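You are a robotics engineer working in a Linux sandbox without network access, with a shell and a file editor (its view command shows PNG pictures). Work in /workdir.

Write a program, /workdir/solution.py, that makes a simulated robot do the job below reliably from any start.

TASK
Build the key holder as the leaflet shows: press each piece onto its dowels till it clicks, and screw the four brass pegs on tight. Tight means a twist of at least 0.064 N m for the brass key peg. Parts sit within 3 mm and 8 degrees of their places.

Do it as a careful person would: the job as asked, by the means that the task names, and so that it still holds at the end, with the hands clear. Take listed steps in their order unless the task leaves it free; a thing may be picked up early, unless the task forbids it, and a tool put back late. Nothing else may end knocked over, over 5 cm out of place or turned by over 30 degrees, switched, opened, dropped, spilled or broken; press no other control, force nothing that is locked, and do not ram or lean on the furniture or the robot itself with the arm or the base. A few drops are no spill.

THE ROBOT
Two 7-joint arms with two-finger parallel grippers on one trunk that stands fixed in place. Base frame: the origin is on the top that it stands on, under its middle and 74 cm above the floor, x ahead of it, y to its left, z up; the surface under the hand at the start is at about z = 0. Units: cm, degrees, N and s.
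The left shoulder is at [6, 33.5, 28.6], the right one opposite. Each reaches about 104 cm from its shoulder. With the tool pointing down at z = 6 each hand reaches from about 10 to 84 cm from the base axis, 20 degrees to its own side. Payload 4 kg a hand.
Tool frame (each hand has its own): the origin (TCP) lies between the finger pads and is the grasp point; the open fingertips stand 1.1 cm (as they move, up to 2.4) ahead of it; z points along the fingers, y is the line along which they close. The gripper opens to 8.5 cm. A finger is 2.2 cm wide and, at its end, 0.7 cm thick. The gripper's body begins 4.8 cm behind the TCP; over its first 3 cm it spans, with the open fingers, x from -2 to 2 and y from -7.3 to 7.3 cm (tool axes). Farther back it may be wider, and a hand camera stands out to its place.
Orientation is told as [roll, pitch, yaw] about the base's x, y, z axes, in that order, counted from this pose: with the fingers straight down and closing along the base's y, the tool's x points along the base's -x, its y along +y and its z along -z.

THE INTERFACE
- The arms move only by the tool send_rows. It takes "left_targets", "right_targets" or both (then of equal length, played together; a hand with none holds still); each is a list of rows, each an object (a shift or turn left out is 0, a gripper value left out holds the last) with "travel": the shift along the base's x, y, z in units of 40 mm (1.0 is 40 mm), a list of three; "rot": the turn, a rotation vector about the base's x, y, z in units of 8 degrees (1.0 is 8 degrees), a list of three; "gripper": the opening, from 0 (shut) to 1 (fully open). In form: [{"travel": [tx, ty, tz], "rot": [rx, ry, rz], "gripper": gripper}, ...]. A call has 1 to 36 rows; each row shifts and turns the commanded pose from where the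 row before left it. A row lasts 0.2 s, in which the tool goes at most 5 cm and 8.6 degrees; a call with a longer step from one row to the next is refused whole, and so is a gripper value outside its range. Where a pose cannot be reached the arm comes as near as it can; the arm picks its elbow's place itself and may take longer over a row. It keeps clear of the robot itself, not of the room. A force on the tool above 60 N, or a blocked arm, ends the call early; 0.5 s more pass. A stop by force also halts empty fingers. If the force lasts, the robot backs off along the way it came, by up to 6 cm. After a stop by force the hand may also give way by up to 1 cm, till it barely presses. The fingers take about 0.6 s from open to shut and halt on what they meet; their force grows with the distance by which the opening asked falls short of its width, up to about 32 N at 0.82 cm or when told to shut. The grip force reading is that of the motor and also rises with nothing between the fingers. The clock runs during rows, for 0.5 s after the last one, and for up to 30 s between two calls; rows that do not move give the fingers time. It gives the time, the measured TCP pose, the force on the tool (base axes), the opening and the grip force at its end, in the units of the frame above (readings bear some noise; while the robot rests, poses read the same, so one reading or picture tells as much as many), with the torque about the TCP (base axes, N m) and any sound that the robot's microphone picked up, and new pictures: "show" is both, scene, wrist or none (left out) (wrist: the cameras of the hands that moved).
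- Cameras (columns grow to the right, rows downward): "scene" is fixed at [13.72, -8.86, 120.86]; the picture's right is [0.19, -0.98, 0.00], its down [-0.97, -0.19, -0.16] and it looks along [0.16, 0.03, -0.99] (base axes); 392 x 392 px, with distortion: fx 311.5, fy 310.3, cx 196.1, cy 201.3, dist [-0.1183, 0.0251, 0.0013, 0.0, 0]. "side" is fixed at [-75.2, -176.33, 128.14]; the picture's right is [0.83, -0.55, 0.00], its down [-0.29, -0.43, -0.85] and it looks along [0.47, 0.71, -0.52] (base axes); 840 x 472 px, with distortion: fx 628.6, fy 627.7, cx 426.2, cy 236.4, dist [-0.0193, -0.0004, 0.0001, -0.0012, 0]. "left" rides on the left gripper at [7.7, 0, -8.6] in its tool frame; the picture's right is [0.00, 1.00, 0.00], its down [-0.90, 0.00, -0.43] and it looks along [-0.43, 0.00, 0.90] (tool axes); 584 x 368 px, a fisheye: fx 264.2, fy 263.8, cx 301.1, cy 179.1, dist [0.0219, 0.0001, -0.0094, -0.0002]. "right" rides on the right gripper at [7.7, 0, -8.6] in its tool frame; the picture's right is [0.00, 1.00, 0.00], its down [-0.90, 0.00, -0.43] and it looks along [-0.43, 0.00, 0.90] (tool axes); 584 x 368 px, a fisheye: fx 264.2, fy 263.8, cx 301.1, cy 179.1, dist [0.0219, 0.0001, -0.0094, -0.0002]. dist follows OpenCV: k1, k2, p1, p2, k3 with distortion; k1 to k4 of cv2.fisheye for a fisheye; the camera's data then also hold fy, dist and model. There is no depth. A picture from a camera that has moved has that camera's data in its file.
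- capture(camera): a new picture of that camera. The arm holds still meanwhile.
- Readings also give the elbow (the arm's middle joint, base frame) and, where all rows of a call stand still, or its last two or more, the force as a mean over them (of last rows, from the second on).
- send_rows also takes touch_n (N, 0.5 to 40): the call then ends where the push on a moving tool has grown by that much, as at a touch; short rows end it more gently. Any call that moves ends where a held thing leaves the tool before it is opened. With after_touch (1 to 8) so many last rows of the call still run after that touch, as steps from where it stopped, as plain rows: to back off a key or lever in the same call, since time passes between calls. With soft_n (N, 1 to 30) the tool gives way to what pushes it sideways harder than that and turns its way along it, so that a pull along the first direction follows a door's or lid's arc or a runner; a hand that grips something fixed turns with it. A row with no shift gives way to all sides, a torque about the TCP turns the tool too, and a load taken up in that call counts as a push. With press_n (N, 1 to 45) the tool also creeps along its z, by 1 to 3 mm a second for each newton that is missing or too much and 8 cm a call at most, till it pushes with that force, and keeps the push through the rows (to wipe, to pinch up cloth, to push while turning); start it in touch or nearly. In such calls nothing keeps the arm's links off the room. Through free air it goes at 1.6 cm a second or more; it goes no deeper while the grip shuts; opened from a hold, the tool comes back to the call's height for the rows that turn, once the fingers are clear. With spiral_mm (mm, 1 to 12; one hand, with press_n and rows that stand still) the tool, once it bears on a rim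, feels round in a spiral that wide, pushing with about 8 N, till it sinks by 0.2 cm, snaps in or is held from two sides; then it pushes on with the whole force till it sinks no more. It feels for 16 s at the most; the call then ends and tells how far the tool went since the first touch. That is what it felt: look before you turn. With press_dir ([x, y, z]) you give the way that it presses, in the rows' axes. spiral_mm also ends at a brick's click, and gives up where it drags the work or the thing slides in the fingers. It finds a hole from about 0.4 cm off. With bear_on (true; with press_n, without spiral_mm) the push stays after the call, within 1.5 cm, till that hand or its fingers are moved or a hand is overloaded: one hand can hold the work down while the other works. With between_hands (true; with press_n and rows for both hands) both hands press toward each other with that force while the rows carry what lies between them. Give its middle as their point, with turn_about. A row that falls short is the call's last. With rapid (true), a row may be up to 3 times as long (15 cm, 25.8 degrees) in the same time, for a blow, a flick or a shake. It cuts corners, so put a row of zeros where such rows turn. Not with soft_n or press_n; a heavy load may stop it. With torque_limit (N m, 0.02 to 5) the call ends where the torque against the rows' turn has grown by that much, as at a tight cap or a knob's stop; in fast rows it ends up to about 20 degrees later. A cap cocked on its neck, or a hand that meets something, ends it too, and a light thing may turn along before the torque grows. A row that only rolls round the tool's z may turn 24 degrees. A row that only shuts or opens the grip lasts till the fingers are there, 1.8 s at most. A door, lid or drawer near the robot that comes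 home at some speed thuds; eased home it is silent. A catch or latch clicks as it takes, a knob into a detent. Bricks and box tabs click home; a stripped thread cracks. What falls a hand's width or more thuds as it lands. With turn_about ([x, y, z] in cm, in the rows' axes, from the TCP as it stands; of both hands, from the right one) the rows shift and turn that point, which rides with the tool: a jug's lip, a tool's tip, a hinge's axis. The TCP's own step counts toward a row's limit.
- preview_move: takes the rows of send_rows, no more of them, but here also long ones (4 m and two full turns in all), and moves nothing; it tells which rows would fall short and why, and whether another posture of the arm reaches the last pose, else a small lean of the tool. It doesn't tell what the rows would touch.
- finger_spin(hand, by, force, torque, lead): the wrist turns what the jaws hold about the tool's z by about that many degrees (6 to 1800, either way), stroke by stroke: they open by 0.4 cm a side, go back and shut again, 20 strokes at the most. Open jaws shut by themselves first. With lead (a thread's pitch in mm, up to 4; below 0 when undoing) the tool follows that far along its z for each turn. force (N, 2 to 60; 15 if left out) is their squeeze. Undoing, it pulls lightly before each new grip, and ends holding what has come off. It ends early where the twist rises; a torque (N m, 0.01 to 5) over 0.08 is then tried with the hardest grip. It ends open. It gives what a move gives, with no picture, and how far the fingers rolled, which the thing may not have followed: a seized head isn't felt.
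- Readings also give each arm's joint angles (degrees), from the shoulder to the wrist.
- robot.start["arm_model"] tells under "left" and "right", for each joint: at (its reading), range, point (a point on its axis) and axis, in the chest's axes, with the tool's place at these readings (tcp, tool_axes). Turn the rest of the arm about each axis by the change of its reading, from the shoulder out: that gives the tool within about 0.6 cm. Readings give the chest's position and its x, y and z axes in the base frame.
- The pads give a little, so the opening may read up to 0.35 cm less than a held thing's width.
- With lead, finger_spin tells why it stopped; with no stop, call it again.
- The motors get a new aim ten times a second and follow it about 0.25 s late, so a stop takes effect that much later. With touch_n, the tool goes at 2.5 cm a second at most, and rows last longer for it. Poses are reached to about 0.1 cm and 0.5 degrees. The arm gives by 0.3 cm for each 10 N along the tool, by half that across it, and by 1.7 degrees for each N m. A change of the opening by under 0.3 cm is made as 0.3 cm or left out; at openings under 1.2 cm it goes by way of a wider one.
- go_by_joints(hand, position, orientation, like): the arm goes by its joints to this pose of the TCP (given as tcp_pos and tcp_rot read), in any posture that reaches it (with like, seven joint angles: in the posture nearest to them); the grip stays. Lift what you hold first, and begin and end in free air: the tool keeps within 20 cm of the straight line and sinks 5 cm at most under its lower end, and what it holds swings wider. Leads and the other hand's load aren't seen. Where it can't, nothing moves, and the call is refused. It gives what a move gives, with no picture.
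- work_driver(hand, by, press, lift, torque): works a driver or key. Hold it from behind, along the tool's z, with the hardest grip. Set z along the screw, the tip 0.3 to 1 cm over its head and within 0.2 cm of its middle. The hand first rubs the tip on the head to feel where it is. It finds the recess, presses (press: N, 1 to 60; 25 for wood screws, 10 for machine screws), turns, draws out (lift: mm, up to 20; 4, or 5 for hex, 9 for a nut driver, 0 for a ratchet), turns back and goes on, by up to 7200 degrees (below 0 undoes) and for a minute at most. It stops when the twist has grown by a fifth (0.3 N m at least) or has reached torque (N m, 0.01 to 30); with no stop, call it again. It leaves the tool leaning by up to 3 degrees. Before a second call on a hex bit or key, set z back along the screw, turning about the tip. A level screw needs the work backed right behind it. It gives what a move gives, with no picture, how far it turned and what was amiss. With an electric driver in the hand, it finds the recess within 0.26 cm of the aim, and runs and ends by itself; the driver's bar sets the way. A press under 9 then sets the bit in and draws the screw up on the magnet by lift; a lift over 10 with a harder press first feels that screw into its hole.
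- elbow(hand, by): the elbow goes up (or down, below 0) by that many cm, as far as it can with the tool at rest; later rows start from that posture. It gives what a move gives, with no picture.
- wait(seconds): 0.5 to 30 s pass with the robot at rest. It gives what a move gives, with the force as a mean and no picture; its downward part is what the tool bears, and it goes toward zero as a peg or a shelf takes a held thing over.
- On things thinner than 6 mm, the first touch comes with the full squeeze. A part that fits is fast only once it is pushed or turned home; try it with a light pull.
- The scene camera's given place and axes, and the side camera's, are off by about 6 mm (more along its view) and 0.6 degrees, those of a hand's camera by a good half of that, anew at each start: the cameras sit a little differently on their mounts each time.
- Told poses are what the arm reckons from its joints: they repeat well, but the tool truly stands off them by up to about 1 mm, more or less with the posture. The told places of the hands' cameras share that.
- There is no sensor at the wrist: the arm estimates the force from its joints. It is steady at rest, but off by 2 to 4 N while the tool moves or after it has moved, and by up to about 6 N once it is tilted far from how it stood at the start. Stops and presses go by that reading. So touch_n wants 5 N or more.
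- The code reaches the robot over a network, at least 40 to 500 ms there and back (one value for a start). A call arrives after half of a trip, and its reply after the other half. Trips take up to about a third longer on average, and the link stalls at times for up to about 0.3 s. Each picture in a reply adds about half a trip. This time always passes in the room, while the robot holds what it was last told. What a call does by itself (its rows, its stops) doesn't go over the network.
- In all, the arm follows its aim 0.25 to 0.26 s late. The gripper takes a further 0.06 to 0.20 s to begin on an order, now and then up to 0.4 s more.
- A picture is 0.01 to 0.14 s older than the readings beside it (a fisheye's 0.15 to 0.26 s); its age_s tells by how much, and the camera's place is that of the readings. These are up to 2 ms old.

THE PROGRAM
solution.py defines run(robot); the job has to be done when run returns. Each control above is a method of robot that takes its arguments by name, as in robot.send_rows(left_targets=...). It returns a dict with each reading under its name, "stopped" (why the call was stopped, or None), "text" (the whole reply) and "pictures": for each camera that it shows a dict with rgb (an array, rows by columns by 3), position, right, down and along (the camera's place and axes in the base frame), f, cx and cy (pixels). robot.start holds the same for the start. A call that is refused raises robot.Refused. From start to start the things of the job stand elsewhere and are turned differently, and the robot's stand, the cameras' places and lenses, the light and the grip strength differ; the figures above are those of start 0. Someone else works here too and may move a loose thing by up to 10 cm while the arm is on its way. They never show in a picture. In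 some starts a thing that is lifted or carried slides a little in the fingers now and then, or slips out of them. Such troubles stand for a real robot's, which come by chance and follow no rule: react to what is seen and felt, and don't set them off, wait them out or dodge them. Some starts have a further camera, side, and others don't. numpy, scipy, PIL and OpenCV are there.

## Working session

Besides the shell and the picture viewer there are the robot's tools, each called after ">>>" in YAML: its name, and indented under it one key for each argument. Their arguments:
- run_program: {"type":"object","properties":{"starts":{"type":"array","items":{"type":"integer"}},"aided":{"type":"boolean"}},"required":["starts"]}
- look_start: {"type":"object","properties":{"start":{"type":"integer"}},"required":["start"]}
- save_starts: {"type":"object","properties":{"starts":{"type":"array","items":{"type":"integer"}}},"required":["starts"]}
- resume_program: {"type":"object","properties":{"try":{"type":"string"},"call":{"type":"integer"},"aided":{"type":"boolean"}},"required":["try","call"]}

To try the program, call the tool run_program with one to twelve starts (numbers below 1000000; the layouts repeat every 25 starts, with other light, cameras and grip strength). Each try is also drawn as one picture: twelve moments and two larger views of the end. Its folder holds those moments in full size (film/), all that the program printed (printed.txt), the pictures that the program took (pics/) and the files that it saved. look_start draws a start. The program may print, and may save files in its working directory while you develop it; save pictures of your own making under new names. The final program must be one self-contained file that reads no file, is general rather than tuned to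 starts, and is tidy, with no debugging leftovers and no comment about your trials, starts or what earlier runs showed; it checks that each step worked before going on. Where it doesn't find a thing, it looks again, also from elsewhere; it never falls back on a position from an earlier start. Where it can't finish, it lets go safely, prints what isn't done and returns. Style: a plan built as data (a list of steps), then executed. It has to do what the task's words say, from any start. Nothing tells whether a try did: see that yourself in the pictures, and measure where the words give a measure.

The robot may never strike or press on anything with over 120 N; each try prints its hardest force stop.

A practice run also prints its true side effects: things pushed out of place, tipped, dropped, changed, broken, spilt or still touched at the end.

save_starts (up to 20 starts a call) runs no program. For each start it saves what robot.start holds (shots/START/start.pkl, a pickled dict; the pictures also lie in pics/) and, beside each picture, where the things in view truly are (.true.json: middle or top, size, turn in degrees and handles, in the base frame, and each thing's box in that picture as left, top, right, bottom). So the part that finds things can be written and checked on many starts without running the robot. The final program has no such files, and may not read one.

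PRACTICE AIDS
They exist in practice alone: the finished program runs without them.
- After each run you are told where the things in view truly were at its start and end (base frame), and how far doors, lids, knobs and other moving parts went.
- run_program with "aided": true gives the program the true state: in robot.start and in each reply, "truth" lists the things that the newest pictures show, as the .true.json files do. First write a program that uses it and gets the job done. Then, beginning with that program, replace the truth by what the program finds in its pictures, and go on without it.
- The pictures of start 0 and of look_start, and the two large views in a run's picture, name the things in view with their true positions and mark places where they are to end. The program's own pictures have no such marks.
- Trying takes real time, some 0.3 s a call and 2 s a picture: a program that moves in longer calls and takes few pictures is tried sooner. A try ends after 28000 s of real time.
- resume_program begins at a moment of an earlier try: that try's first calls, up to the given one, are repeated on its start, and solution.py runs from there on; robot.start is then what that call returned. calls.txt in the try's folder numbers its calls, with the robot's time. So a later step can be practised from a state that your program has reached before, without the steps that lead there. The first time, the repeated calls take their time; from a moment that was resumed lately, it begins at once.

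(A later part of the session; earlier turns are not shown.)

```bash
cd /workdir && wc -l src/*.py && cat src/d_hand.py src/i_fit.py src/j_run.py
```

```text
   185 src/a_geom.py
   108 src/b_kit.py
    90 src/bb_gripper.py
   257 src/c_view.py
   229 src/d_hand.py
    92 src/e_room.py
   211 src/ee_parts.py
   322 src/f_bench.py
   218 src/g_plan.py
   174 src/h_take.py
   172 src/i_fit.py
    78 src/j_run.py
  2136 total


# ---------------------------------------------------------------------------------------------
# The arms
# ---------------------------------------------------------------------------------------------

CRUISE = 6.3                        # a height that clears the parts and the finished board


class Setback(Exception):
    """Something did not go as meant; the step can be tried anew."""


class Impasse(Exception):
    """The job cannot be finished."""


class NoWay(Setback):
    """There is no free way to a pose; the hand has not moved."""


def line(start, goal, step=3.0, swing=8.0):
    """The poses on the straight way from start to goal."""
    change = difference(goal, start)
    count = max(1, math.ceil(np.linalg.norm(change[:3]) / step), math.ceil(np.linalg.norm(change[3:]) / swing))
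    return [nudged(start, change * (k + 1) / count) for k in range(count)]


def rows_through(start, poses):
    steps = [difference(pose, before) for before, pose in zip([start, *poses], poses)]
    return [{"travel": (step[:3] / 4).tolist(), "rot": (step[3:] / 8).tolist()} for step in steps]


class Link:
    """The robot and its latest readings."""

    def __init__(self, robot):
        self.robot = robot
        self.reading = robot.start
        self.clicks = 0

    def call(self, control, **arguments):
        try:
            reply = getattr(self.robot, control)(**arguments)
        except self.robot.Refused as refusal:
            raise Setback(f"{control} was refused: {refusal}") from refusal
        if "left_tcp_pos" in reply:
            self.reading = reply
        self.clicks += any(sound in str(reply.get("heard")) for sound in ("snap", "click"))
        return reply


class Hand:
    """One arm. It moves in polar coordinates round its shoulder, in which no joint winds up."""
    UPPER_ARM, FOREARM, WRIST = 42.1, 31.4, 31.0
    SWIVELS = circle(1, corners=72)[:37]
    OPEN = 8.5

    def __init__(self, link, name):
        self.link, self.name = link, name
        self.side = 1 if name == "left" else -1
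        x, y, _ = link.reading["arm_model"][name]["point"][0]
        self.shoulder = np.array(link.reading["chest position"]) + (x, y, 0)
        self.mount = np.eye(4)      # the correction of the camera's told pose
        self.board = None           # the board's pose as this arm reckons it
        self.holding = None
        self.held = None            # the held part's pose in the tool frame

    def read(self, what):
        return self.link.reading[f"{self.name}_{what}"]

    @property
    def pose(self):
        pose = shift(*self.read("tcp_pos"))
        pose[:3, :3] = Rotation.from_euler("xyz", self.read("tcp_rot"), degrees=True).as_matrix()
        return pose @ DOWN

    @property
    def width(self):
        return self.read("width")

    @property
    def give(self):
        """How much higher the tool is than it reads, as it presses down."""
        return 0.025 * max(0, self.read("force")[2])

    def polar(self, pose):
        """Bearing, radius, height, the tool's twist from the bearing, and its lean."""
        offset = pose[:3, 3] - self.shoulder
        bearing = heading(offset)
        local = turn(z=-bearing) @ pose
        lean = unit(np.array([local[1, 2], -local[0, 2], 0])) * angle_between(-UP, local[:3, 2])
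        twist = self.side * heading(-(turn(*-lean) @ local)[:3, 0]) % 360
        return np.array([bearing, math.hypot(*offset[:2]), pose[2, 3], twist, lean[0], lean[1]])

    def from_polar(self, bearing, radius, z, twist, lean_x=0.0, lean_y=0.0):
        return (shift(*self.shoulder[:2], z) @ turn(z=bearing) @ shift(radius)
                @ turn(lean_x, lean_y) @ turn(z=self.side * twist) @ DOWN)

    def present_polar(self):
        place = self.polar(self.pose)
        expected = 180 - self.read("joint angles")[6]
        place[3] = expected + wrap(place[3] - expected)
        return place

    def arc(self, start, goal):
        """The places on the way between two places in polar coordinates."""
        probes = [self.from_polar(*place) for place in np.linspace(start, goal, 7)]
        steps = np.array([difference(b, a) for a, b in zip(probes, probes[1:])])
        longest = max(np.linalg.norm(steps[:, :3], axis=1).max() / 4.0, np.linalg.norm(steps[:, 3:], axis=1).max() / 8.0)
        return np.linspace(start, goal, math.ceil(6 * longest) + 1)

    def ways(self, ends, free):
        """Ways between two places in polar coordinates on which all places are free, the shortest first."""
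        stops = np.r_[ends, ends + (0, 0, 8, 0, 0, 0),
                      grid(self.side * np.arange(-80, 81, 20), (33, 45, 57), (9, 21), np.unique([*ends[:, 3], 180]), [0], [0])]
        bearing, radius, z, twist, *lean = np.moveaxis(stops[:, None] - stops, 2, 0)
        travel = np.linalg.norm([np.radians(bearing) * (stops[:, None, 1] + stops[:, 1]) / 2, radius, z], axis=0)
        lengths = 12 + travel + np.linalg.norm([bearing + self.side * twist, *lean], axis=0) / 3

        @lru_cache(maxsize=None)
        def passable(a, b):
            return all(map(free, self.arc(stops[a], stops[b])[::-1 if b == 1 else 1]))

        for _ in range(300):
            onward, legs = dijkstra(lengths.T, indices=1, return_predecessors=True)[1], []
            if onward[0] < 0:
                return
            while not legs or legs[-1][1] != 1:
                last = legs[-1][1] if legs else 0
                legs.append((last, onward[last]))
            blocked = next((leg for leg in legs if not passable(*leg)), None)
            if blocked is None:
                yield np.concatenate([self.arc(stops[a], stops[b]) for a, b in legs])
            lengths[blocked or legs[-1]] = math.inf
            if blocked and not free(stops[blocked[1]]):
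                lengths[:, blocked[1]] = math.inf

    def posture(self, pose, leeway=0):
        """About where the elbow will be and how far the arm will be rolled, or None if the pose is out of reach.

        The arm is taken to keep its joints' angles small. Poses at which the shoulder or the wrist
        would come near to flipping count as out of reach; leeway lets them come nearer.
        """
        reach = apply(pose, (0, 0, -self.WRIST)) - self.shoulder
        span = np.linalg.norm(reach)
        if not 25.3 < span < 72.4:
            return None
        ahead = (span ** 2 + self.UPPER_ARM ** 2 - self.FOREARM ** 2) / (2 * span)
        rise = 90 - angle_between(reach, UP)
        elbows = apply(turn(z=heading(reach)) @ turn(y=-rise), np.c_[np.full(len(self.SWIVELS), ahead),
                                                                    math.sqrt(self.UPPER_ARM ** 2 - ahead ** 2) * self.SWIVELS])
        limbs = unit(np.array(np.broadcast_arrays(UP, elbows, reach - elbows, pose[:3, 2])))
        hinges = np.array(np.broadcast_arrays((0, 1, 0), *unit(np.cross(limbs[:-1], limbs[1:])), -pose[:3, 1]))
        bends, rolls = (np.degrees(np.arccos(np.clip((axes[:-1] * axes[1:]).sum(axis=2), -1, 1))) for axes in (limbs, hinges))
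        best = ((bends ** 2).sum(axis=0) + (rolls ** 2).sum(axis=0)).argmin()
        if bends[0].min() < 10 - leeway / 2 or (rolls[1:, best] > (100 + leeway, 100 + leeway, 168 + leeway / 2)).any():
            return None
        if not min(22, 5 + angle_between(pose[:3, 2], -UP)) - leeway / 2 < bends[2, best] < 110:
            return None
        return self.shoulder + elbows[best], rolls[1:, best]

    def spine(self, pose):
        """Points along the arm when the tool is in this pose."""
        wrist, posture = apply(pose, (0, 0, -self.WRIST)), self.posture(pose, 10)
        joints = [self.shoulder, posture[0] if posture else wrist, wrist, pose[:3, 3]]
        return np.concatenate([np.linspace(a, b, 5)[1:] for a, b in zip(joints, joints[1:])])

    def can_follow(self, poses):
        poses = poses[(len(poses) - 1) % 3::3][:36]
        reply = self.link.call("preview_move", **{f"{self.name}_targets": rows_through(self.pose, poses)})
        return "every row is in reach" in reply["text"]

    def play(self, rows, **options):
        """Plays rows until they end or are stopped, and gives the last reply."""
        for first in range(0, len(rows), 36):
            reply = self.link.call("send_rows", **{f"{self.name}_targets": rows[first:first + 36]}, **options)
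            if self.holding:
                self.holding.pose = self.pose @ self.held
                if self.width < 0.5 or "left the tool" in (reply["stopped"] or ""):
                    raise Setback(f"the {self.holding.kind.name} slipped out of the fingers")
            if reply["stopped"]:
                break
        return reply

    def follow(self, poses, opening=None, rest=0, **options):
        rows = rows_through(self.pose, poses) + [{}] * rest
        if opening is not None:
            rows[0] = {**rows[0], "gripper": min(1.0, opening / self.OPEN)}
        return self.play(rows, **options)

    def move(self, goal, step=3.0, swing=8.0, **options):
        return self.follow(line(self.pose, goal, step, swing), **options)

    def settle(self, goal, gap=0.04, angle=0.25):
        """Goes to a pose close by and takes out what the joints' friction leaves."""
        for _ in range(4):
            miss = difference(goal, self.pose)
            if np.linalg.norm(miss[:3]) < gap and np.linalg.norm(miss[3:]) < angle:
                break
            self.move(goal, 1.0, 4.0, rest=1)

    def grip(self, opening):
        self.play([{"gripper": min(1.0, opening / self.OPEN)}, {}])

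    def release(self, margin):
        self.holding = None
        self.grip(self.width + margin)

    def shape(self, width):
        """Points on the hand and on what it holds, in the tool frame."""
        load = [apply(self.held, self.holding.kind.solid.edges[:, :3])] if self.holding else []
        return np.concatenate([hand_shape(width), *load])

    def over(self, pose):
        """The pose straight above this one in which the hand and its load are at cruising height, at any opening."""
        return shift(z=max(0, CRUISE - apply(pose, self.shape(1))[:, 2].min())) @ pose

    def rise(self):
        goal = self.over(self.pose)
        if goal[2, 3] > self.pose[2, 3] + 0.3:
            self.move(goal, 2.0, rest=1)

    def body(self):
        """The corners of the arm's foot, upper arm and forearm, and of the pieces of its wrist and gripper."""
        pose, elbow = self.pose, np.array(self.read("elbow"))
        return [drum(4.9, 0, self.shoulder[2], *self.shoulder[:2]), limb(6.5, self.shoulder, elbow),
                limb(6.0, elbow, apply(pose, (0, 0, -self.WRIST))),
                *(apply(pose, piece) for piece in WRIST_PIECES + gripper_pieces(self.width))]


# ---------------------------------------------------------------------------------------------
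# Fitting a part
# ---------------------------------------------------------------------------------------------

def find_seat(bench, hand, view, seat):
    """Where the picture shows a seat, going by the board, its pins and the fitted parts."""
    bodies = [(solid, inverse(seat) @ bench.board @ pose) for solid, pose in bench.landmarks()]
    blockers = [(part.kind.solid, part.pose) for part in bench.parts if part.pose[2, 3] > BOARD_TOP + 0.5]
    return refine(view, bodies, hand.board @ inverse(bench.board) @ seat, (0.15, 0.15, 0.04, 0.3, 0.3, 0.4),
                  blockers=blockers, windows=(4, 3, 2, 1.5, 1, 0.8))


def line_up(bench, hand, seat):
    """The tool's pose that puts the held part on its seat, from a picture of both."""
    view, part, axes = bench.look(hand), hand.holding, hand.pose[:3, :3]
    free = refit(view, part, axes)
    starts = [part.pose, shifted_in_picture(view, part.pose, view.project(free.pose[:3, 3]) - view.project(part.pose[:3, 3]))]
    steady = max((refine(view, [(part.kind.solid, np.eye(4))], pose, (0.2, 0.12, 0, 0, 0, 1), axes, windows=WIDE) for pose in starts),
                 key=lambda fit: fit.support)
    slid = free.support > steady.support + 0.15 and np.abs(difference(free.pose, steady.pose) / (0.3, 0.3, 0.3, 3, 3, 3)).max() > 1
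    part.pose = free.pose if slid else steady.pose
    if part.kind is SIEVE and abs(mesh_angle(view, part.pose)) < 20:
        part.pose = spun(part.pose, mesh_angle(view, part.pose))
    hand.held = inverse(hand.pose) @ part.pose
    if slid or steady.support < 0.3:
        part.fallen = True
        raise Setback(f"the {part.kind.name} does not sit in the fingers as it was taken")
    found = find_seat(bench, hand, view, seat)
    if found.support < 0.35:
        raise Setback("the board is not to be made out")
    return found.pose @ inverse(hand.held)


def lower(bench, hand, seat):
    """Lines the held part up and lowers it, clear of close neighbours, till it bears; gives the tool's height at the seat."""
    points = apply(seat, hand.holding.kind.solid.edges[:, :3])
    beside = [hull for hull in (Hull(part.corners) for part in bench.parts if part.step) if clearance(points, [hull]) < 0.4]
    aside = max([np.zeros(3), *raised(circle(0.3))], key=lambda step: clearance(points + step, beside))
    above = shift(z=max([BOARD_TOP + DOWEL_HEIGHT, *(hull.high[2] for hull in beside)]) - BOARD_TOP + 0.4) @ shift(*aside)
    pose = above @ hand.board @ inverse(bench.board) @ seat @ inverse(hand.held)
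    if not alike(hand.pose, pose):
        bench.go(hand, hand.over(pose))
    if hand.move(shift(z=0.6) @ pose, 1.0, touch_n=8)["stopped"]:
        raise Setback("the way down to the board is not free")
    hand.move(pose, 0.5, touch_n=8, rest=2)
    for _ in range(3):
        goal = line_up(bench, hand, seat)
        miss = difference(above @ goal, hand.pose)
        hand.settle(above @ goal)
        if np.linalg.norm(miss[:3]) < 0.4 and np.linalg.norm(miss[3:]) < 2:
            break
    close = shift(z=DOWEL_HEIGHT + 0.2) @ goal
    if not hand.move(shift(*aside) @ close, 0.4, touch_n=6)["stopped"]:
        hand.settle(close)
        hand.move(shift(z=-0.2) @ goal, 0.1, touch_n=6)
    return goal[2, 3]


def comes_off(bench, hand):
    """Pulls lightly at the held part. The board lies loose in its frame: if it comes along, it is put back."""
    pose, part, before = hand.pose, hand.holding, bench.look(hand)
    before.free &= ~before.hidden_by(part.corners, 0.7)
    points = raised(part.pose[:2, 3] + grid(*[np.arange(-7, 7, 0.1)] * 2), BOARD_TOP - 0.01)
    points = points[BOARD.contains(apply(inverse(bench.board), points)) & before.shows(before.project(points))]
    if not hand.move(shift(z=0.7) @ pose, 0.2, touch_n=10, rest=2)["stopped"]:
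        after = bench.look(hand)
        points = points[after.shows(after.project(points))][None]
        stayed, followed = (np.abs(sample(after.image, view.project(points)) - sample(before.image, before.project(points))).mean()
                            for view in (after, before))
        if stayed < followed:
            return True
    hand.move(pose, 0.2, touch_n=8)
    return False


def engage(bench, hand, seat, force):
    """Feels for the pins with the held part; says whether it has gone onto them."""
    level, clicks = lower(bench, hand, seat), bench.link.clicks

    def on_pins():
        return bench.link.clicks > clicks or hand.pose[2, 3] + hand.give < level + DOWEL_HEIGHT - 0.25

    for _ in range(3):
        outcome = hand.play([{}] * 4, press_n=force, **({} if on_pins() else {"spiral_mm": 2.5}))["stopped"]
        if on_pins():
            return True
        if "sank" not in (outcome or ""):
            break
    if not comes_off(bench, hand):
        return True
    hand.rise()
    return False


def push_home(bench, hand, step):
    """Presses on the part's top with the shut fingers, till it clicks."""
    clicks = bench.link.clicks
    hand.grip(0)
    for (x, y), force in [((0, 0), 32), *((hole, 44) for hole in step.kind.holes)]:
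        pose = hand.pose
        pose[:3, 3] = apply(hand.board @ step.seat, (x, y, step.kind.height / 2 + fingertip(0)))
        hand.move(hand.over(pose))
        hand.move(shift(z=1.4) @ pose, 1.0, touch_n=8)
        hand.move(shift(z=-0.3) @ pose, 0.2, touch_n=6)
        hand.play([{}] * 8, press_n=force)
        hand.rise()
        if bench.link.clicks > clicks:
            return


def press_on(bench, move, step):
    """Presses the held piece onto its dowels till it clicks. If no click is heard, a light pull tells whether it is fast."""
    hand, part, clicks = move.hand, move.hand.holding, bench.link.clicks
    if not any(engage(bench, hand, seat, 14) for seat in (move.target, spun(move.target, -move.swing))):
        part.fallen = True
        raise Setback(f"the {step.kind.name} does not find its dowels")
    if bench.link.clicks == clicks:
        hand.play([{}] * 6, press_n=20)
    part.pose[2, 3] = move.target[2, 3]
    hand.release(SLACK)
    hand.rise()
    if bench.link.clicks == clicks:
        push_home(bench, hand, step)
    if bench.link.clicks == clicks:
        part.fallen = True
        take(part, replace(move, opening=move.width + SLACK))
        if comes_off(bench, hand):
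            raise Setback(f"the {step.kind.name} does not click home")
        hand.release(SLACK)
        hand.rise()


def screw_on(bench, move, step):
    """Screws the held peg onto its stud till it is tight."""
    hand, part = move.hand, move.hand.holding
    if not any(engage(bench, hand, move.target, 8) for _ in range(2)):
        raise Setback("the peg does not find its stud")
    start, rolled, stops = hand.pose, 0, 0
    start[:2, 3] = part.pose[:2, 3]
    hand.holding, part.fallen = None, True
    while rolled < 1800:
        reply = bench.link.call("finger_spin", hand=hand.name, by=move.swing, force=20, torque=0.12, lead=1.0)
        rolled += reply["fingers rolled"]
        tight = "twist" in (reply["stopped"] or "")
        stops += bool(reply["stopped"])
        if tight and rolled > 900 or stops > 2:
            break
        hand.move(shift(z=-min(rolled, 1080) / 3600) @ start, swing=8.5)
    hand.rise()
    if not tight:
        raise Setback("the peg does not come tight")


def shows_seated(bench, hand, view, step):
    """Whether the picture shows the step's part on its seat."""
    seat = find_seat(bench, hand, view, bench.board @ step.seat).pose
    blockers = [(part.kind.solid, part.pose) for part in bench.parts if part.step and part.step is not step]
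    fit = refine(view, [(step.kind.solid, np.eye(4))], seat, (0.2, 0.2, 0, 0, 0, 3), blockers=blockers)
    return fit.support > 0.35 and np.abs(difference(fit.pose, seat) / (0.3, 0.3, 0.3, 8, 8, 8)).max() < 1


def attach(bench, move, step):
    """Fits the held part, and checks from above, and if need be from other sides, that it sits on its seat."""
    hand, part = move.hand, move.hand.holding
    (screw_on if step.kind is PEG else press_on)(bench, move, step)
    part.pose, part.step = bench.board @ step.seat, step
    others = (bench.look_from(hand, bench.above(hand, part.pose[:3, 3], 12, (twist, twist + 30))) for twist in (75, 165, 255))
    if not any(shows_seated(bench, hand, view, step) for view in filter(None, chain([bench.look(hand)], others))):
        part.step, part.fallen = None, True
        raise Setback(f"the {step.kind.name} does not sit on its seat")


# ---------------------------------------------------------------------------------------------
# Carrying out the plan
# ---------------------------------------------------------------------------------------------

ATTEMPTS = 30


def advance(bench, step):
    """Makes one move with a part for this step; says whether the part is now fitted."""
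    part, move = approach(bench, step)
    poses = [pose @ move.grip for pose in (part.pose, move.target) if pose is not None]
    try:
        take(part, move)
        if distance(part.pose, bench.board @ step.seat) < 0.7 and part.upright and not comes_off(bench, move.hand):
            print(f"The {step.kind.name} is fast on its seat already.")
            part.pose, part.step = bench.board @ step.seat, step
            move.hand.release(SLACK)
        elif move.aim == "hand over":
            hand_over(bench, part, step, move.hand)
        elif move.aim == "set down":
            set_down(bench, move.hand, move.target)
        else:
            attach(bench, move, step)
    except Setback:
        bench.shunned += [(move.hand, pose) for pose in poses]
        raise
    return part.step is not None


def recover(bench, step):
    """Leaves both hands empty and clear of the work."""
    for hand in bench.hands:
        if hand.holding and hand.width < 0.5:
            hand.holding.fallen = True
            bench.lose(hand.holding)
            hand.holding = None
        hand.rise()
        if hand.holding:
            put_away(bench, hand, step)


def carry_out(bench, step):
    bench.shunned.clear()
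    for _ in range(ATTEMPTS):
        try:
            recover(bench, step)
            if advance(bench, step):
                return
        except Setback as setback:
            print(f"Trying again, as {setback}.")
    raise Impasse(f"the {step.kind.name} could not be fitted")


def stand_clear(bench, step):
    """Sets down what is still held, and takes both hands away from the work."""
    for _ in range(3):
        with suppress(Setback):
            recover(bench, step)
            for hand in bench.hands:
                bench.make_way(hand, apply(bench.board, raised(BOARD.outline)))
            return


def run(robot):
    bench, left = Bench(robot), list(PLAN)
    try:
        get_bearings(bench)
        survey(bench)
        for step in PLAN:
            carry_out(bench, step)
            left.remove(step)
    except (Impasse, Setback) as reason:
        print(f"Stopping, as {reason}.")
    if bench.table is not None:
        stand_clear(bench, (left or PLAN)[0])
    print("Not done: " + ", ".join(step.kind.name for step in left) + "." if left else "The key holder is built.")
```

```bash
cd /workdir && cat src/h_take.py dev/x_log.py dev/n.sh
```

```text
# ---------------------------------------------------------------------------------------------
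# Taking a part, setting it down and handing it over
# ---------------------------------------------------------------------------------------------

def mesh_angle(view, pose):
    """By how much the sieve's wires are turned from the pose's axes."""
    points = grid(*[np.linspace(-1.3, 1.3, 45)] * 2)
    lightness = sample(view.tints[..., 0], view.project(apply(pose, raised(points, SIEVE.height / 2)))[None])[0]
    window = np.maximum(0, 1 - (points ** 2).sum(axis=1) / 1.3 ** 2)
    ripple = window * (lightness - np.average(lightness, weights=window))
    waves = circle(2 * math.pi / MESH_PITCH, corners=360)[:180]
    power = np.abs(np.exp(1j * waves @ points.T) @ ripple) ** 2
    return wrap((power[:90] + power[90:]).argmax(), 90)


def upside_down(view, part):
    """Whether the picture shows holes in the face taken for the part's top, or none in its underside."""
    kind, facing = part.kind, unit(apply(inverse(part.pose), view.eye))[2]

    def lightness(points, percent):
        pixels = view.project(apply(part.pose, raised(points, math.copysign(kind.height / 2, facing))))
        return np.percentile(sample(view.tints[..., 0], pixels), percent) if view.shows(pixels).all() else math.nan

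    holes, percent = (kind.holes + [(y, x) for x, y in kind.holes], 0) if kind is WINDOW else (kind.holes, 15)
    darker = np.array([lightness(circle(0.12, *hole, 8), 50) - lightness(circle(0.55, *hole, 16), percent) for hole in holes])
    return abs(facing) > 0.4 and np.isfinite(darker).any() and (darker < -0.2).any() == (facing > 0)


def examine(bench, view, part):
    """What a close picture shows of a part: at its place as it should rest, or else any way up, or else round about."""
    kind, mask = part.kind, bench.bare_top(view)
    seen = fit_part(view, kind, part.place, 1.5, mask)
    if part.fallen or seen.score < SURE + 0.15:
        odd = fit_fallen(view, kind, part.place, 2.5, mask, bench.ground())
        seen = surest([seen, replace(odd, score=odd.score - (0.08 if part.fallen else 0.18)), *detect(view, kind, mask)])
    seen.fallen |= part.fallen
    if seen.fallen and kind is not PEG:
        if seen.pose[:3, 2] @ part.pose[:3, 2] < 0:
            seen.pose = seen.pose @ turn(y=180)
        if upside_down(view, seen):
            seen.pose = seen.pose @ turn(y=180)
    if seen.fallen and seen.upright and not seen.askew:
        seen = fit_part(view, kind, seen.place, 0.6, mask)
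    if kind is SIEVE and not seen.fallen:
        seen.pose = spun(seen.pose, mesh_angle(view, seen.pose))
    return seen


def sight(bench, hand, part):
    """Takes a close look at a loose part, and gives it as it is now, or None if it has gone."""
    view = bench.look(hand)
    bench.lose(part)
    bench.blank(view, part.kind)
    seen = examine(bench, view, part)
    if seen.score < SURE - 0.05 or distance(seen.pose, part.pose) > 3:
        print(f"The {part.kind.name} is not where it was.")
        bench.doubted.append(part)
    if seen.score < SURE - 0.05:
        return None
    bench.parts.append(seen)
    return seen


def approach(bench, step):
    """Brings a hand over a part for this step; gives the part, and a move that close looks bear out."""
    seen, agreed = None, 0
    for _ in range(8):
        if not bench.loose(step.kind):
            search(bench, step.kind)
        parts = sorted(bench.loose(step.kind), key=lambda part: (
            part is not bench.parts[-1], not part.upright, distance(part.pose, bench.board @ step.seat)))
        for part, move in ((part, move) for part in parts for move in islice(Planner(bench, part, step).moves(), 8)):
            lookout = move.hand.over(part.pose @ move.grip)
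            if part is seen and alike(lookout, move.hand.pose):
                return part, move
            with suppress(NoWay):
                bench.go(move.hand, lookout, move.opening)
                break
            bench.shunned.append((move.hand, lookout))
        else:
            bench.lose(parts[0])
            bench.doubted.append(parts[0])
            raise Setback(f"no hand can get at the {step.kind.name}")
        if part is seen and agreed >= 2:
            return part, move
        earlier, seen = seen, sight(bench, move.hand, part)
        agreed = agreed + 1 if part is earlier and seen and cdist(seen.corners, part.corners).min(axis=1).max() < 0.4 else 0
    raise Setback(f"the {step.kind.name} is not to be made out")


def close_on(hand, part, grip, width):
    """Shuts the fingers, which centre the part between them and square it."""
    pose = part.pose
    hand.grip(0)
    if hand.width < 0.5 or abs(hand.width - width + 0.05) > (1.0 if part.fallen else 0.35):
        hand.release(max(1.0, width + 1 - hand.width))
        part.fallen = True
        raise Setback(f"the fingers did not get the {part.kind.name} as meant")
    hand.holding = part
    hand.held = nudged(inverse(grip), difference(inverse(hand.pose) @ pose, inverse(grip)) * (1, 0, 1, 0, 1, 0))


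def take(part, move):
    hand, pose = move.hand, part.pose @ move.grip
    hand.move(hand.over(pose), opening=move.opening, rest=3)
    if hand.move(pose, 1.0, touch_n=8)["stopped"]:
        raise Setback(f"the fingers met something by the {part.kind.name}")
    hand.settle(pose, 0.08, 0.6)
    close_on(hand, part, move.grip, move.width)


def set_down(bench, hand, target):
    part, pose = hand.holding, target @ inverse(hand.held)
    bench.go(hand, hand.over(pose))
    early = hand.move(shift(z=0.9) @ pose, 1.0, touch_n=8)["stopped"]
    if early and not part.fallen:
        part.fallen = True
        raise Setback(f"something is in the way of the {part.kind.name}")
    if early or not hand.move(shift(z=-0.8) @ pose, 0.15, touch_n=5)["stopped"]:
        part.fallen = True
    hand.release(1.6)
    part.pose = target
    hand.rise()


def put_away(bench, hand, step):
    """Sets the held part down on the side that is farthest from the hand: on a free spot, or else straight below."""
    part, grip = hand.holding, inverse(hand.held)
    rest = Part(part.kind, DOWN @ hand.held).settled
    rest.pose[2, 3] += max(0, 0.25 - apply(rest.pose @ grip, hand_shape(hand.width))[:, 2].min())
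    for move in sorted(islice(Planner(bench, part, step).settings(Move(hand, grip, hand.width, 0, 0), rest), 16), key=lambda move: move.cost):
        with suppress(NoWay):
            bench.shunned.append((hand, move.target @ grip))
            return set_down(bench, hand, move.target)
    part.fallen = True
    hand.move(shift(z=-apply(hand.pose, hand.shape(hand.width))[:, 2].min()) @ hand.pose, 0.4, touch_n=6)
    hand.release(SLACK)
    hand.rise()


def hand_over(bench, part, step, giver):
    """The other hand takes a long part a quarter turn farther round, and sets it down."""
    taker = bench.other(giver)
    for _ in range(2):
        grip, width = taking_over(part.kind, inverse(giver.held))
        for pose in islice(Planner(bench, part, step).showings(giver, inverse(giver.held)), 6):
            with suppress(NoWay):
                bench.go(giver, pose @ inverse(giver.held))
                bench.travel(taker, part.pose @ grip @ shift(z=-5), width + 3)
                break
        else:
            raise Setback("the hands cannot meet")
        view = bench.look(taker)
        fit = refit(view, part, giver.pose[:3, :3])
        if fit.support > 0.4:
            part.pose = fit.pose
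        if not upside_down(view, part):
            break
        giver.held = giver.held @ turn(y=180)
    else:
        raise Setback(f"the {part.kind.name} shows holes on both sides")
    pose = part.pose @ grip
    taker.move(pose @ shift(z=-4))
    if taker.move(pose, 1.0, touch_n=8)["stopped"]:
        taker.move(pose @ shift(z=-5))
        raise Setback(f"the fingers met the {part.kind.name} too early")
    taker.settle(pose, 0.08, 0.6)
    close_on(taker, part, grip, width)
    giver.release(2.0)
    giver.move(giver.pose @ shift(z=-5), 1.5)
    part.pose = taker.pose @ taker.held
    put_away(bench, taker, step)


import pickle, time, os
np.set_printoptions(precision=2, suppress=True, linewidth=170)
LOG = []; CALLS = []; TAG = ['']; NOTES = []; STATE = {}
_call = Link.call
def _snap():
    b = STATE.get('bench')
    if b is None or b.board is None: return None
    return dict(board=b.board.copy(), parts=[(p.kind.name, p.pose.copy(), PLAN.index(p.step) if p.step else None) for p in b.parts],
                hands=[(h.mount, b.parts.index(h.holding) if h.holding in b.parts else None, h.held) for h in b.hands])
def _logged(self, control, **a):
    r = _call(self, control, **a)
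    CALLS.append((TAG[0], control, a, {k: v for k, v in r.items() if k not in ('pictures', 'truth')}))
    if control == 'capture':
        LOG.append((TAG[0], r['pictures'][a['camera']], {**{k: v for k, v in self.reading.items() if k != 'pictures'}, 'truth': r.get('truth'), 'camera': a['camera'], 'state': _snap(), 'call': len(CALLS)}))
    if control == 'preview_move' and 'every row is in reach' not in r['text']: note('PREVIEW', r['text'][:200].replace('\n', ' '))
    for n in ('left', 'right'):
        q = r.get(n + '_joint angles')
        if q and (q[5] < 0 or q[1] < 3 or abs(q[4]) > 125 or abs(q[2]) > 125) and STATE.get('flip' + n, -99) < len(CALLS) - 40: STATE['flip' + n] = len(CALLS); note('FLIP', n, np.round(q))
    if r.get('heard'): note('HEARD', r['heard'])
    return r
Link.call = _logged
def note(*a):
    b = STATE.get('bench')
    NOTES.append('%4.0f c%d p%d ' % (b.link.reading['time'] if b else 0, len(CALLS), len(LOG)) + ' '.join(str(x) for x in a))
_print = print
def print(*a):
    note('PRINT', *a); STATE['prints'] = STATE.get('prints', 0) + 1
    if STATE['prints'] < 9 or a[0][:3] in ('Sto', 'Not') or 'built' in a[0]: _print('t%.0f' % STATE['bench'].link.reading['time'], *[str(x)[:110] for x in a])
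def save():
    pickle.dump(LOG, open('log.pkl', 'wb')); pickle.dump(CALLS, open('calls.pkl', 'wb')); open('notes.txt', 'w').write('\n'.join(NOTES) + '\n')
    b = STATE['bench']
    if b.table is not None: pickle.dump(dict(board=b.board, table=b.table, walls=[w.corners for w in b.walls], boards=[h.board for h in b.hands], mounts=[h.mount for h in b.hands], furniture={k: h.corners for k, h in b.furniture.items()}), open('bench.pkl', 'wb'))
_init = Bench.__init__
def _binit(self, robot):
    _init(self, robot); STATE['bench'] = self
Bench.__init__ = _binit
def hook(name, before=None, after=None):
    f = globals()[name]
    def g(*a, **k):
        old = TAG[0]; TAG[0] = name
        pre = before(*a, **k) if before else None
        try: r = f(*a, **k)
        finally: TAG[0] = old
        if after: after(r, pre, *a, **k)
        return r
    globals()[name] = g
def _desc(part, m):
    a = m.hand.polar(part.pose @ m.grip); s = '%s %s %s at %s r%.0f t%.0f l%.0f w%.2f' % (part.kind.name, m.aim, m.hand.name, part.pose[:3, 3], a[1], a[3], np.linalg.norm(a[4:]), m.width)
    if m.target is not None: s += ' -> %s t%.0f' % (m.target[:3, 3], m.hand.polar(m.target @ m.grip)[3])
    return s + ' c%.1f' % m.cost
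hook('get_bearings', after=lambda r, p, b: note('board', b.board[:2, 3], heading(b.board[:3, 0]), b.table, [difference(h.mount, np.eye(4)) for h in b.hands]))
hook('survey', after=lambda r, p, b: note('survey', len(b.parts), [k for k in b.furniture], ['%s %.2f' % (x.kind.name[:4], x.score) for x in b.parts if x.score < 0.6]))
hook('search', before=lambda b, k: note('search', k.name), after=lambda r, p0, b, k: note('  found', '%.2f' % b.parts[-1].score, b.parts[-1].pose[:3, 3], round(angle_between(b.parts[-1].pose[:3, 2], UP))))
hook('sight', before=lambda b, h, p: p.pose, after=lambda r, p0, b, h, p: note('  sight', p.kind.name, r and ('%.2f' % r.score, (r.pose - p0)[:3, 3], 'FALLEN tilt %.0f' % angle_between(r.pose[:3, 2], UP) if r.fallen else '')))
hook('take', before=lambda p, m: note('take', _desc(p, m)), after=lambda r, p0, p, m: note('  grip w%.2f F%.0f' % (m.hand.width, m.hand.read('gripper_force'))))
hook('set_down', after=lambda r, p0, b, h, t: note('  set down'))
hook('hand_over')
hook('upside_down', after=lambda r, p0, v, p: note('  holes', r))
hook('line_up', before=lambda b, h, s: (h.held, h.pose), after=lambda r, p0, b, h, s: note('  line_up held', difference(h.held, p0[0]), 'miss', np.r_[p0[1][:3, :3].T @ difference(r, p0[1])[:3], p0[1][:3, :3].T @ difference(r, p0[1])[3:]]))
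hook('lower', after=lambda r, p0, b, h, s: note('  lower h%.2f' % (h.pose[2, 3] - r), 'F', h.read('force')))
hook('engage', after=lambda r, p0, b, h, s, f: note('  engage', r))
hook('comes_off', after=lambda r, p0, *a: note('  comes_off', r))
hook('push_home', before=lambda *a: note('  push_home'))
hook('screw_on', before=lambda *a: len(CALLS), after=lambda r, p0, b, m, s: note('  screwed', r, sum(c[3].get('fingers rolled', 0) for c in CALLS[p0:]), [c[3]['stopped'][:30] for c in CALLS[p0:] if c[1] == 'finger_spin' and c[3]['stopped']]))
hook('shows_seated', after=lambda r, p0, b, h, v, s: note('  seated', r, FITS[-1]))
FITS = []
_refine = refine
def refine(view, bodies, pose, *a, **k):
    f = _refine(view, bodies, pose, *a, **k)
    if TAG[0] in ('line_up', 'shows_seated', 'hand_over'): FITS.append('%.2f/%.2f %s' % (f.support, f.seen, difference(f.pose, pose)))
    return f
_line_up = line_up
def line_up(b, h, s):
    n = len(FITS)
    try: return _line_up(b, h, s)
    finally: note('    fits', [x[:9] for x in FITS[n:]])
_play = Hand.play
def _lplay(self, rows, **o):
    p0 = self.pose; r = _play(self, rows, **o)
    if 'press_n' in o: note('  press', o, 'went', p0[:3, :3].T @ difference(self.pose, p0)[:3], '%.2f' % difference(self.pose, p0)[5], 'F', self.read('force'), (r['stopped'] or '')[28:130].split('; the comm')[0].replace('it sank and bears again, or is held from two sides', 'SANK'))
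    return r
Hand.play = _lplay
_run = run
def run(robot):
    try:
        _run(robot)
        b = STATE['bench']; b.look(); T = LOG[-1][2].get('truth')
        if T:
            bad = []
            for s in PLAN:
                seat = b.board @ s.seat
                t = min([t for t in T if t['name'].split()[-1] == s.kind.name.split()[-1]], key=lambda t: math.dist(t['centre'], seat[:3, 3]), default=None)
                if t is None: bad.append(s.kind.name + ' unseen'); continue
                e = np.array(t['centre']) - seat[:3, 3]; yaw = wrap(t['yaw'] - heading(seat[:3, 0]) + 13.5 * (s.kind is ROOF), s.kind.period) if s.kind.period else 0
                if np.abs(e / (0.3, 0.3, 0.06)).max() > 1 or abs(yaw) > 5 or t.get('tilt', 0) > 2: bad.append('%s %s %.0f' % (s.kind.name, e, yaw))
            note('CHECK', bad or 'all good'); _print('CHECK', bad[:4] or 'all good')
    finally: save()
#!/bin/bash
# n.sh RUN from to : compact notes
grep -v "fits \[\|HEARD snap\|  grip w\|  set down\|engage True" /workdir/runs/$1/notes.txt | awk -v a=$2 -v b=$3 '$1>=a && $1<=b' | sed 's/array(//g; s/  */ /g' | cut -c1-${4:-150}
```

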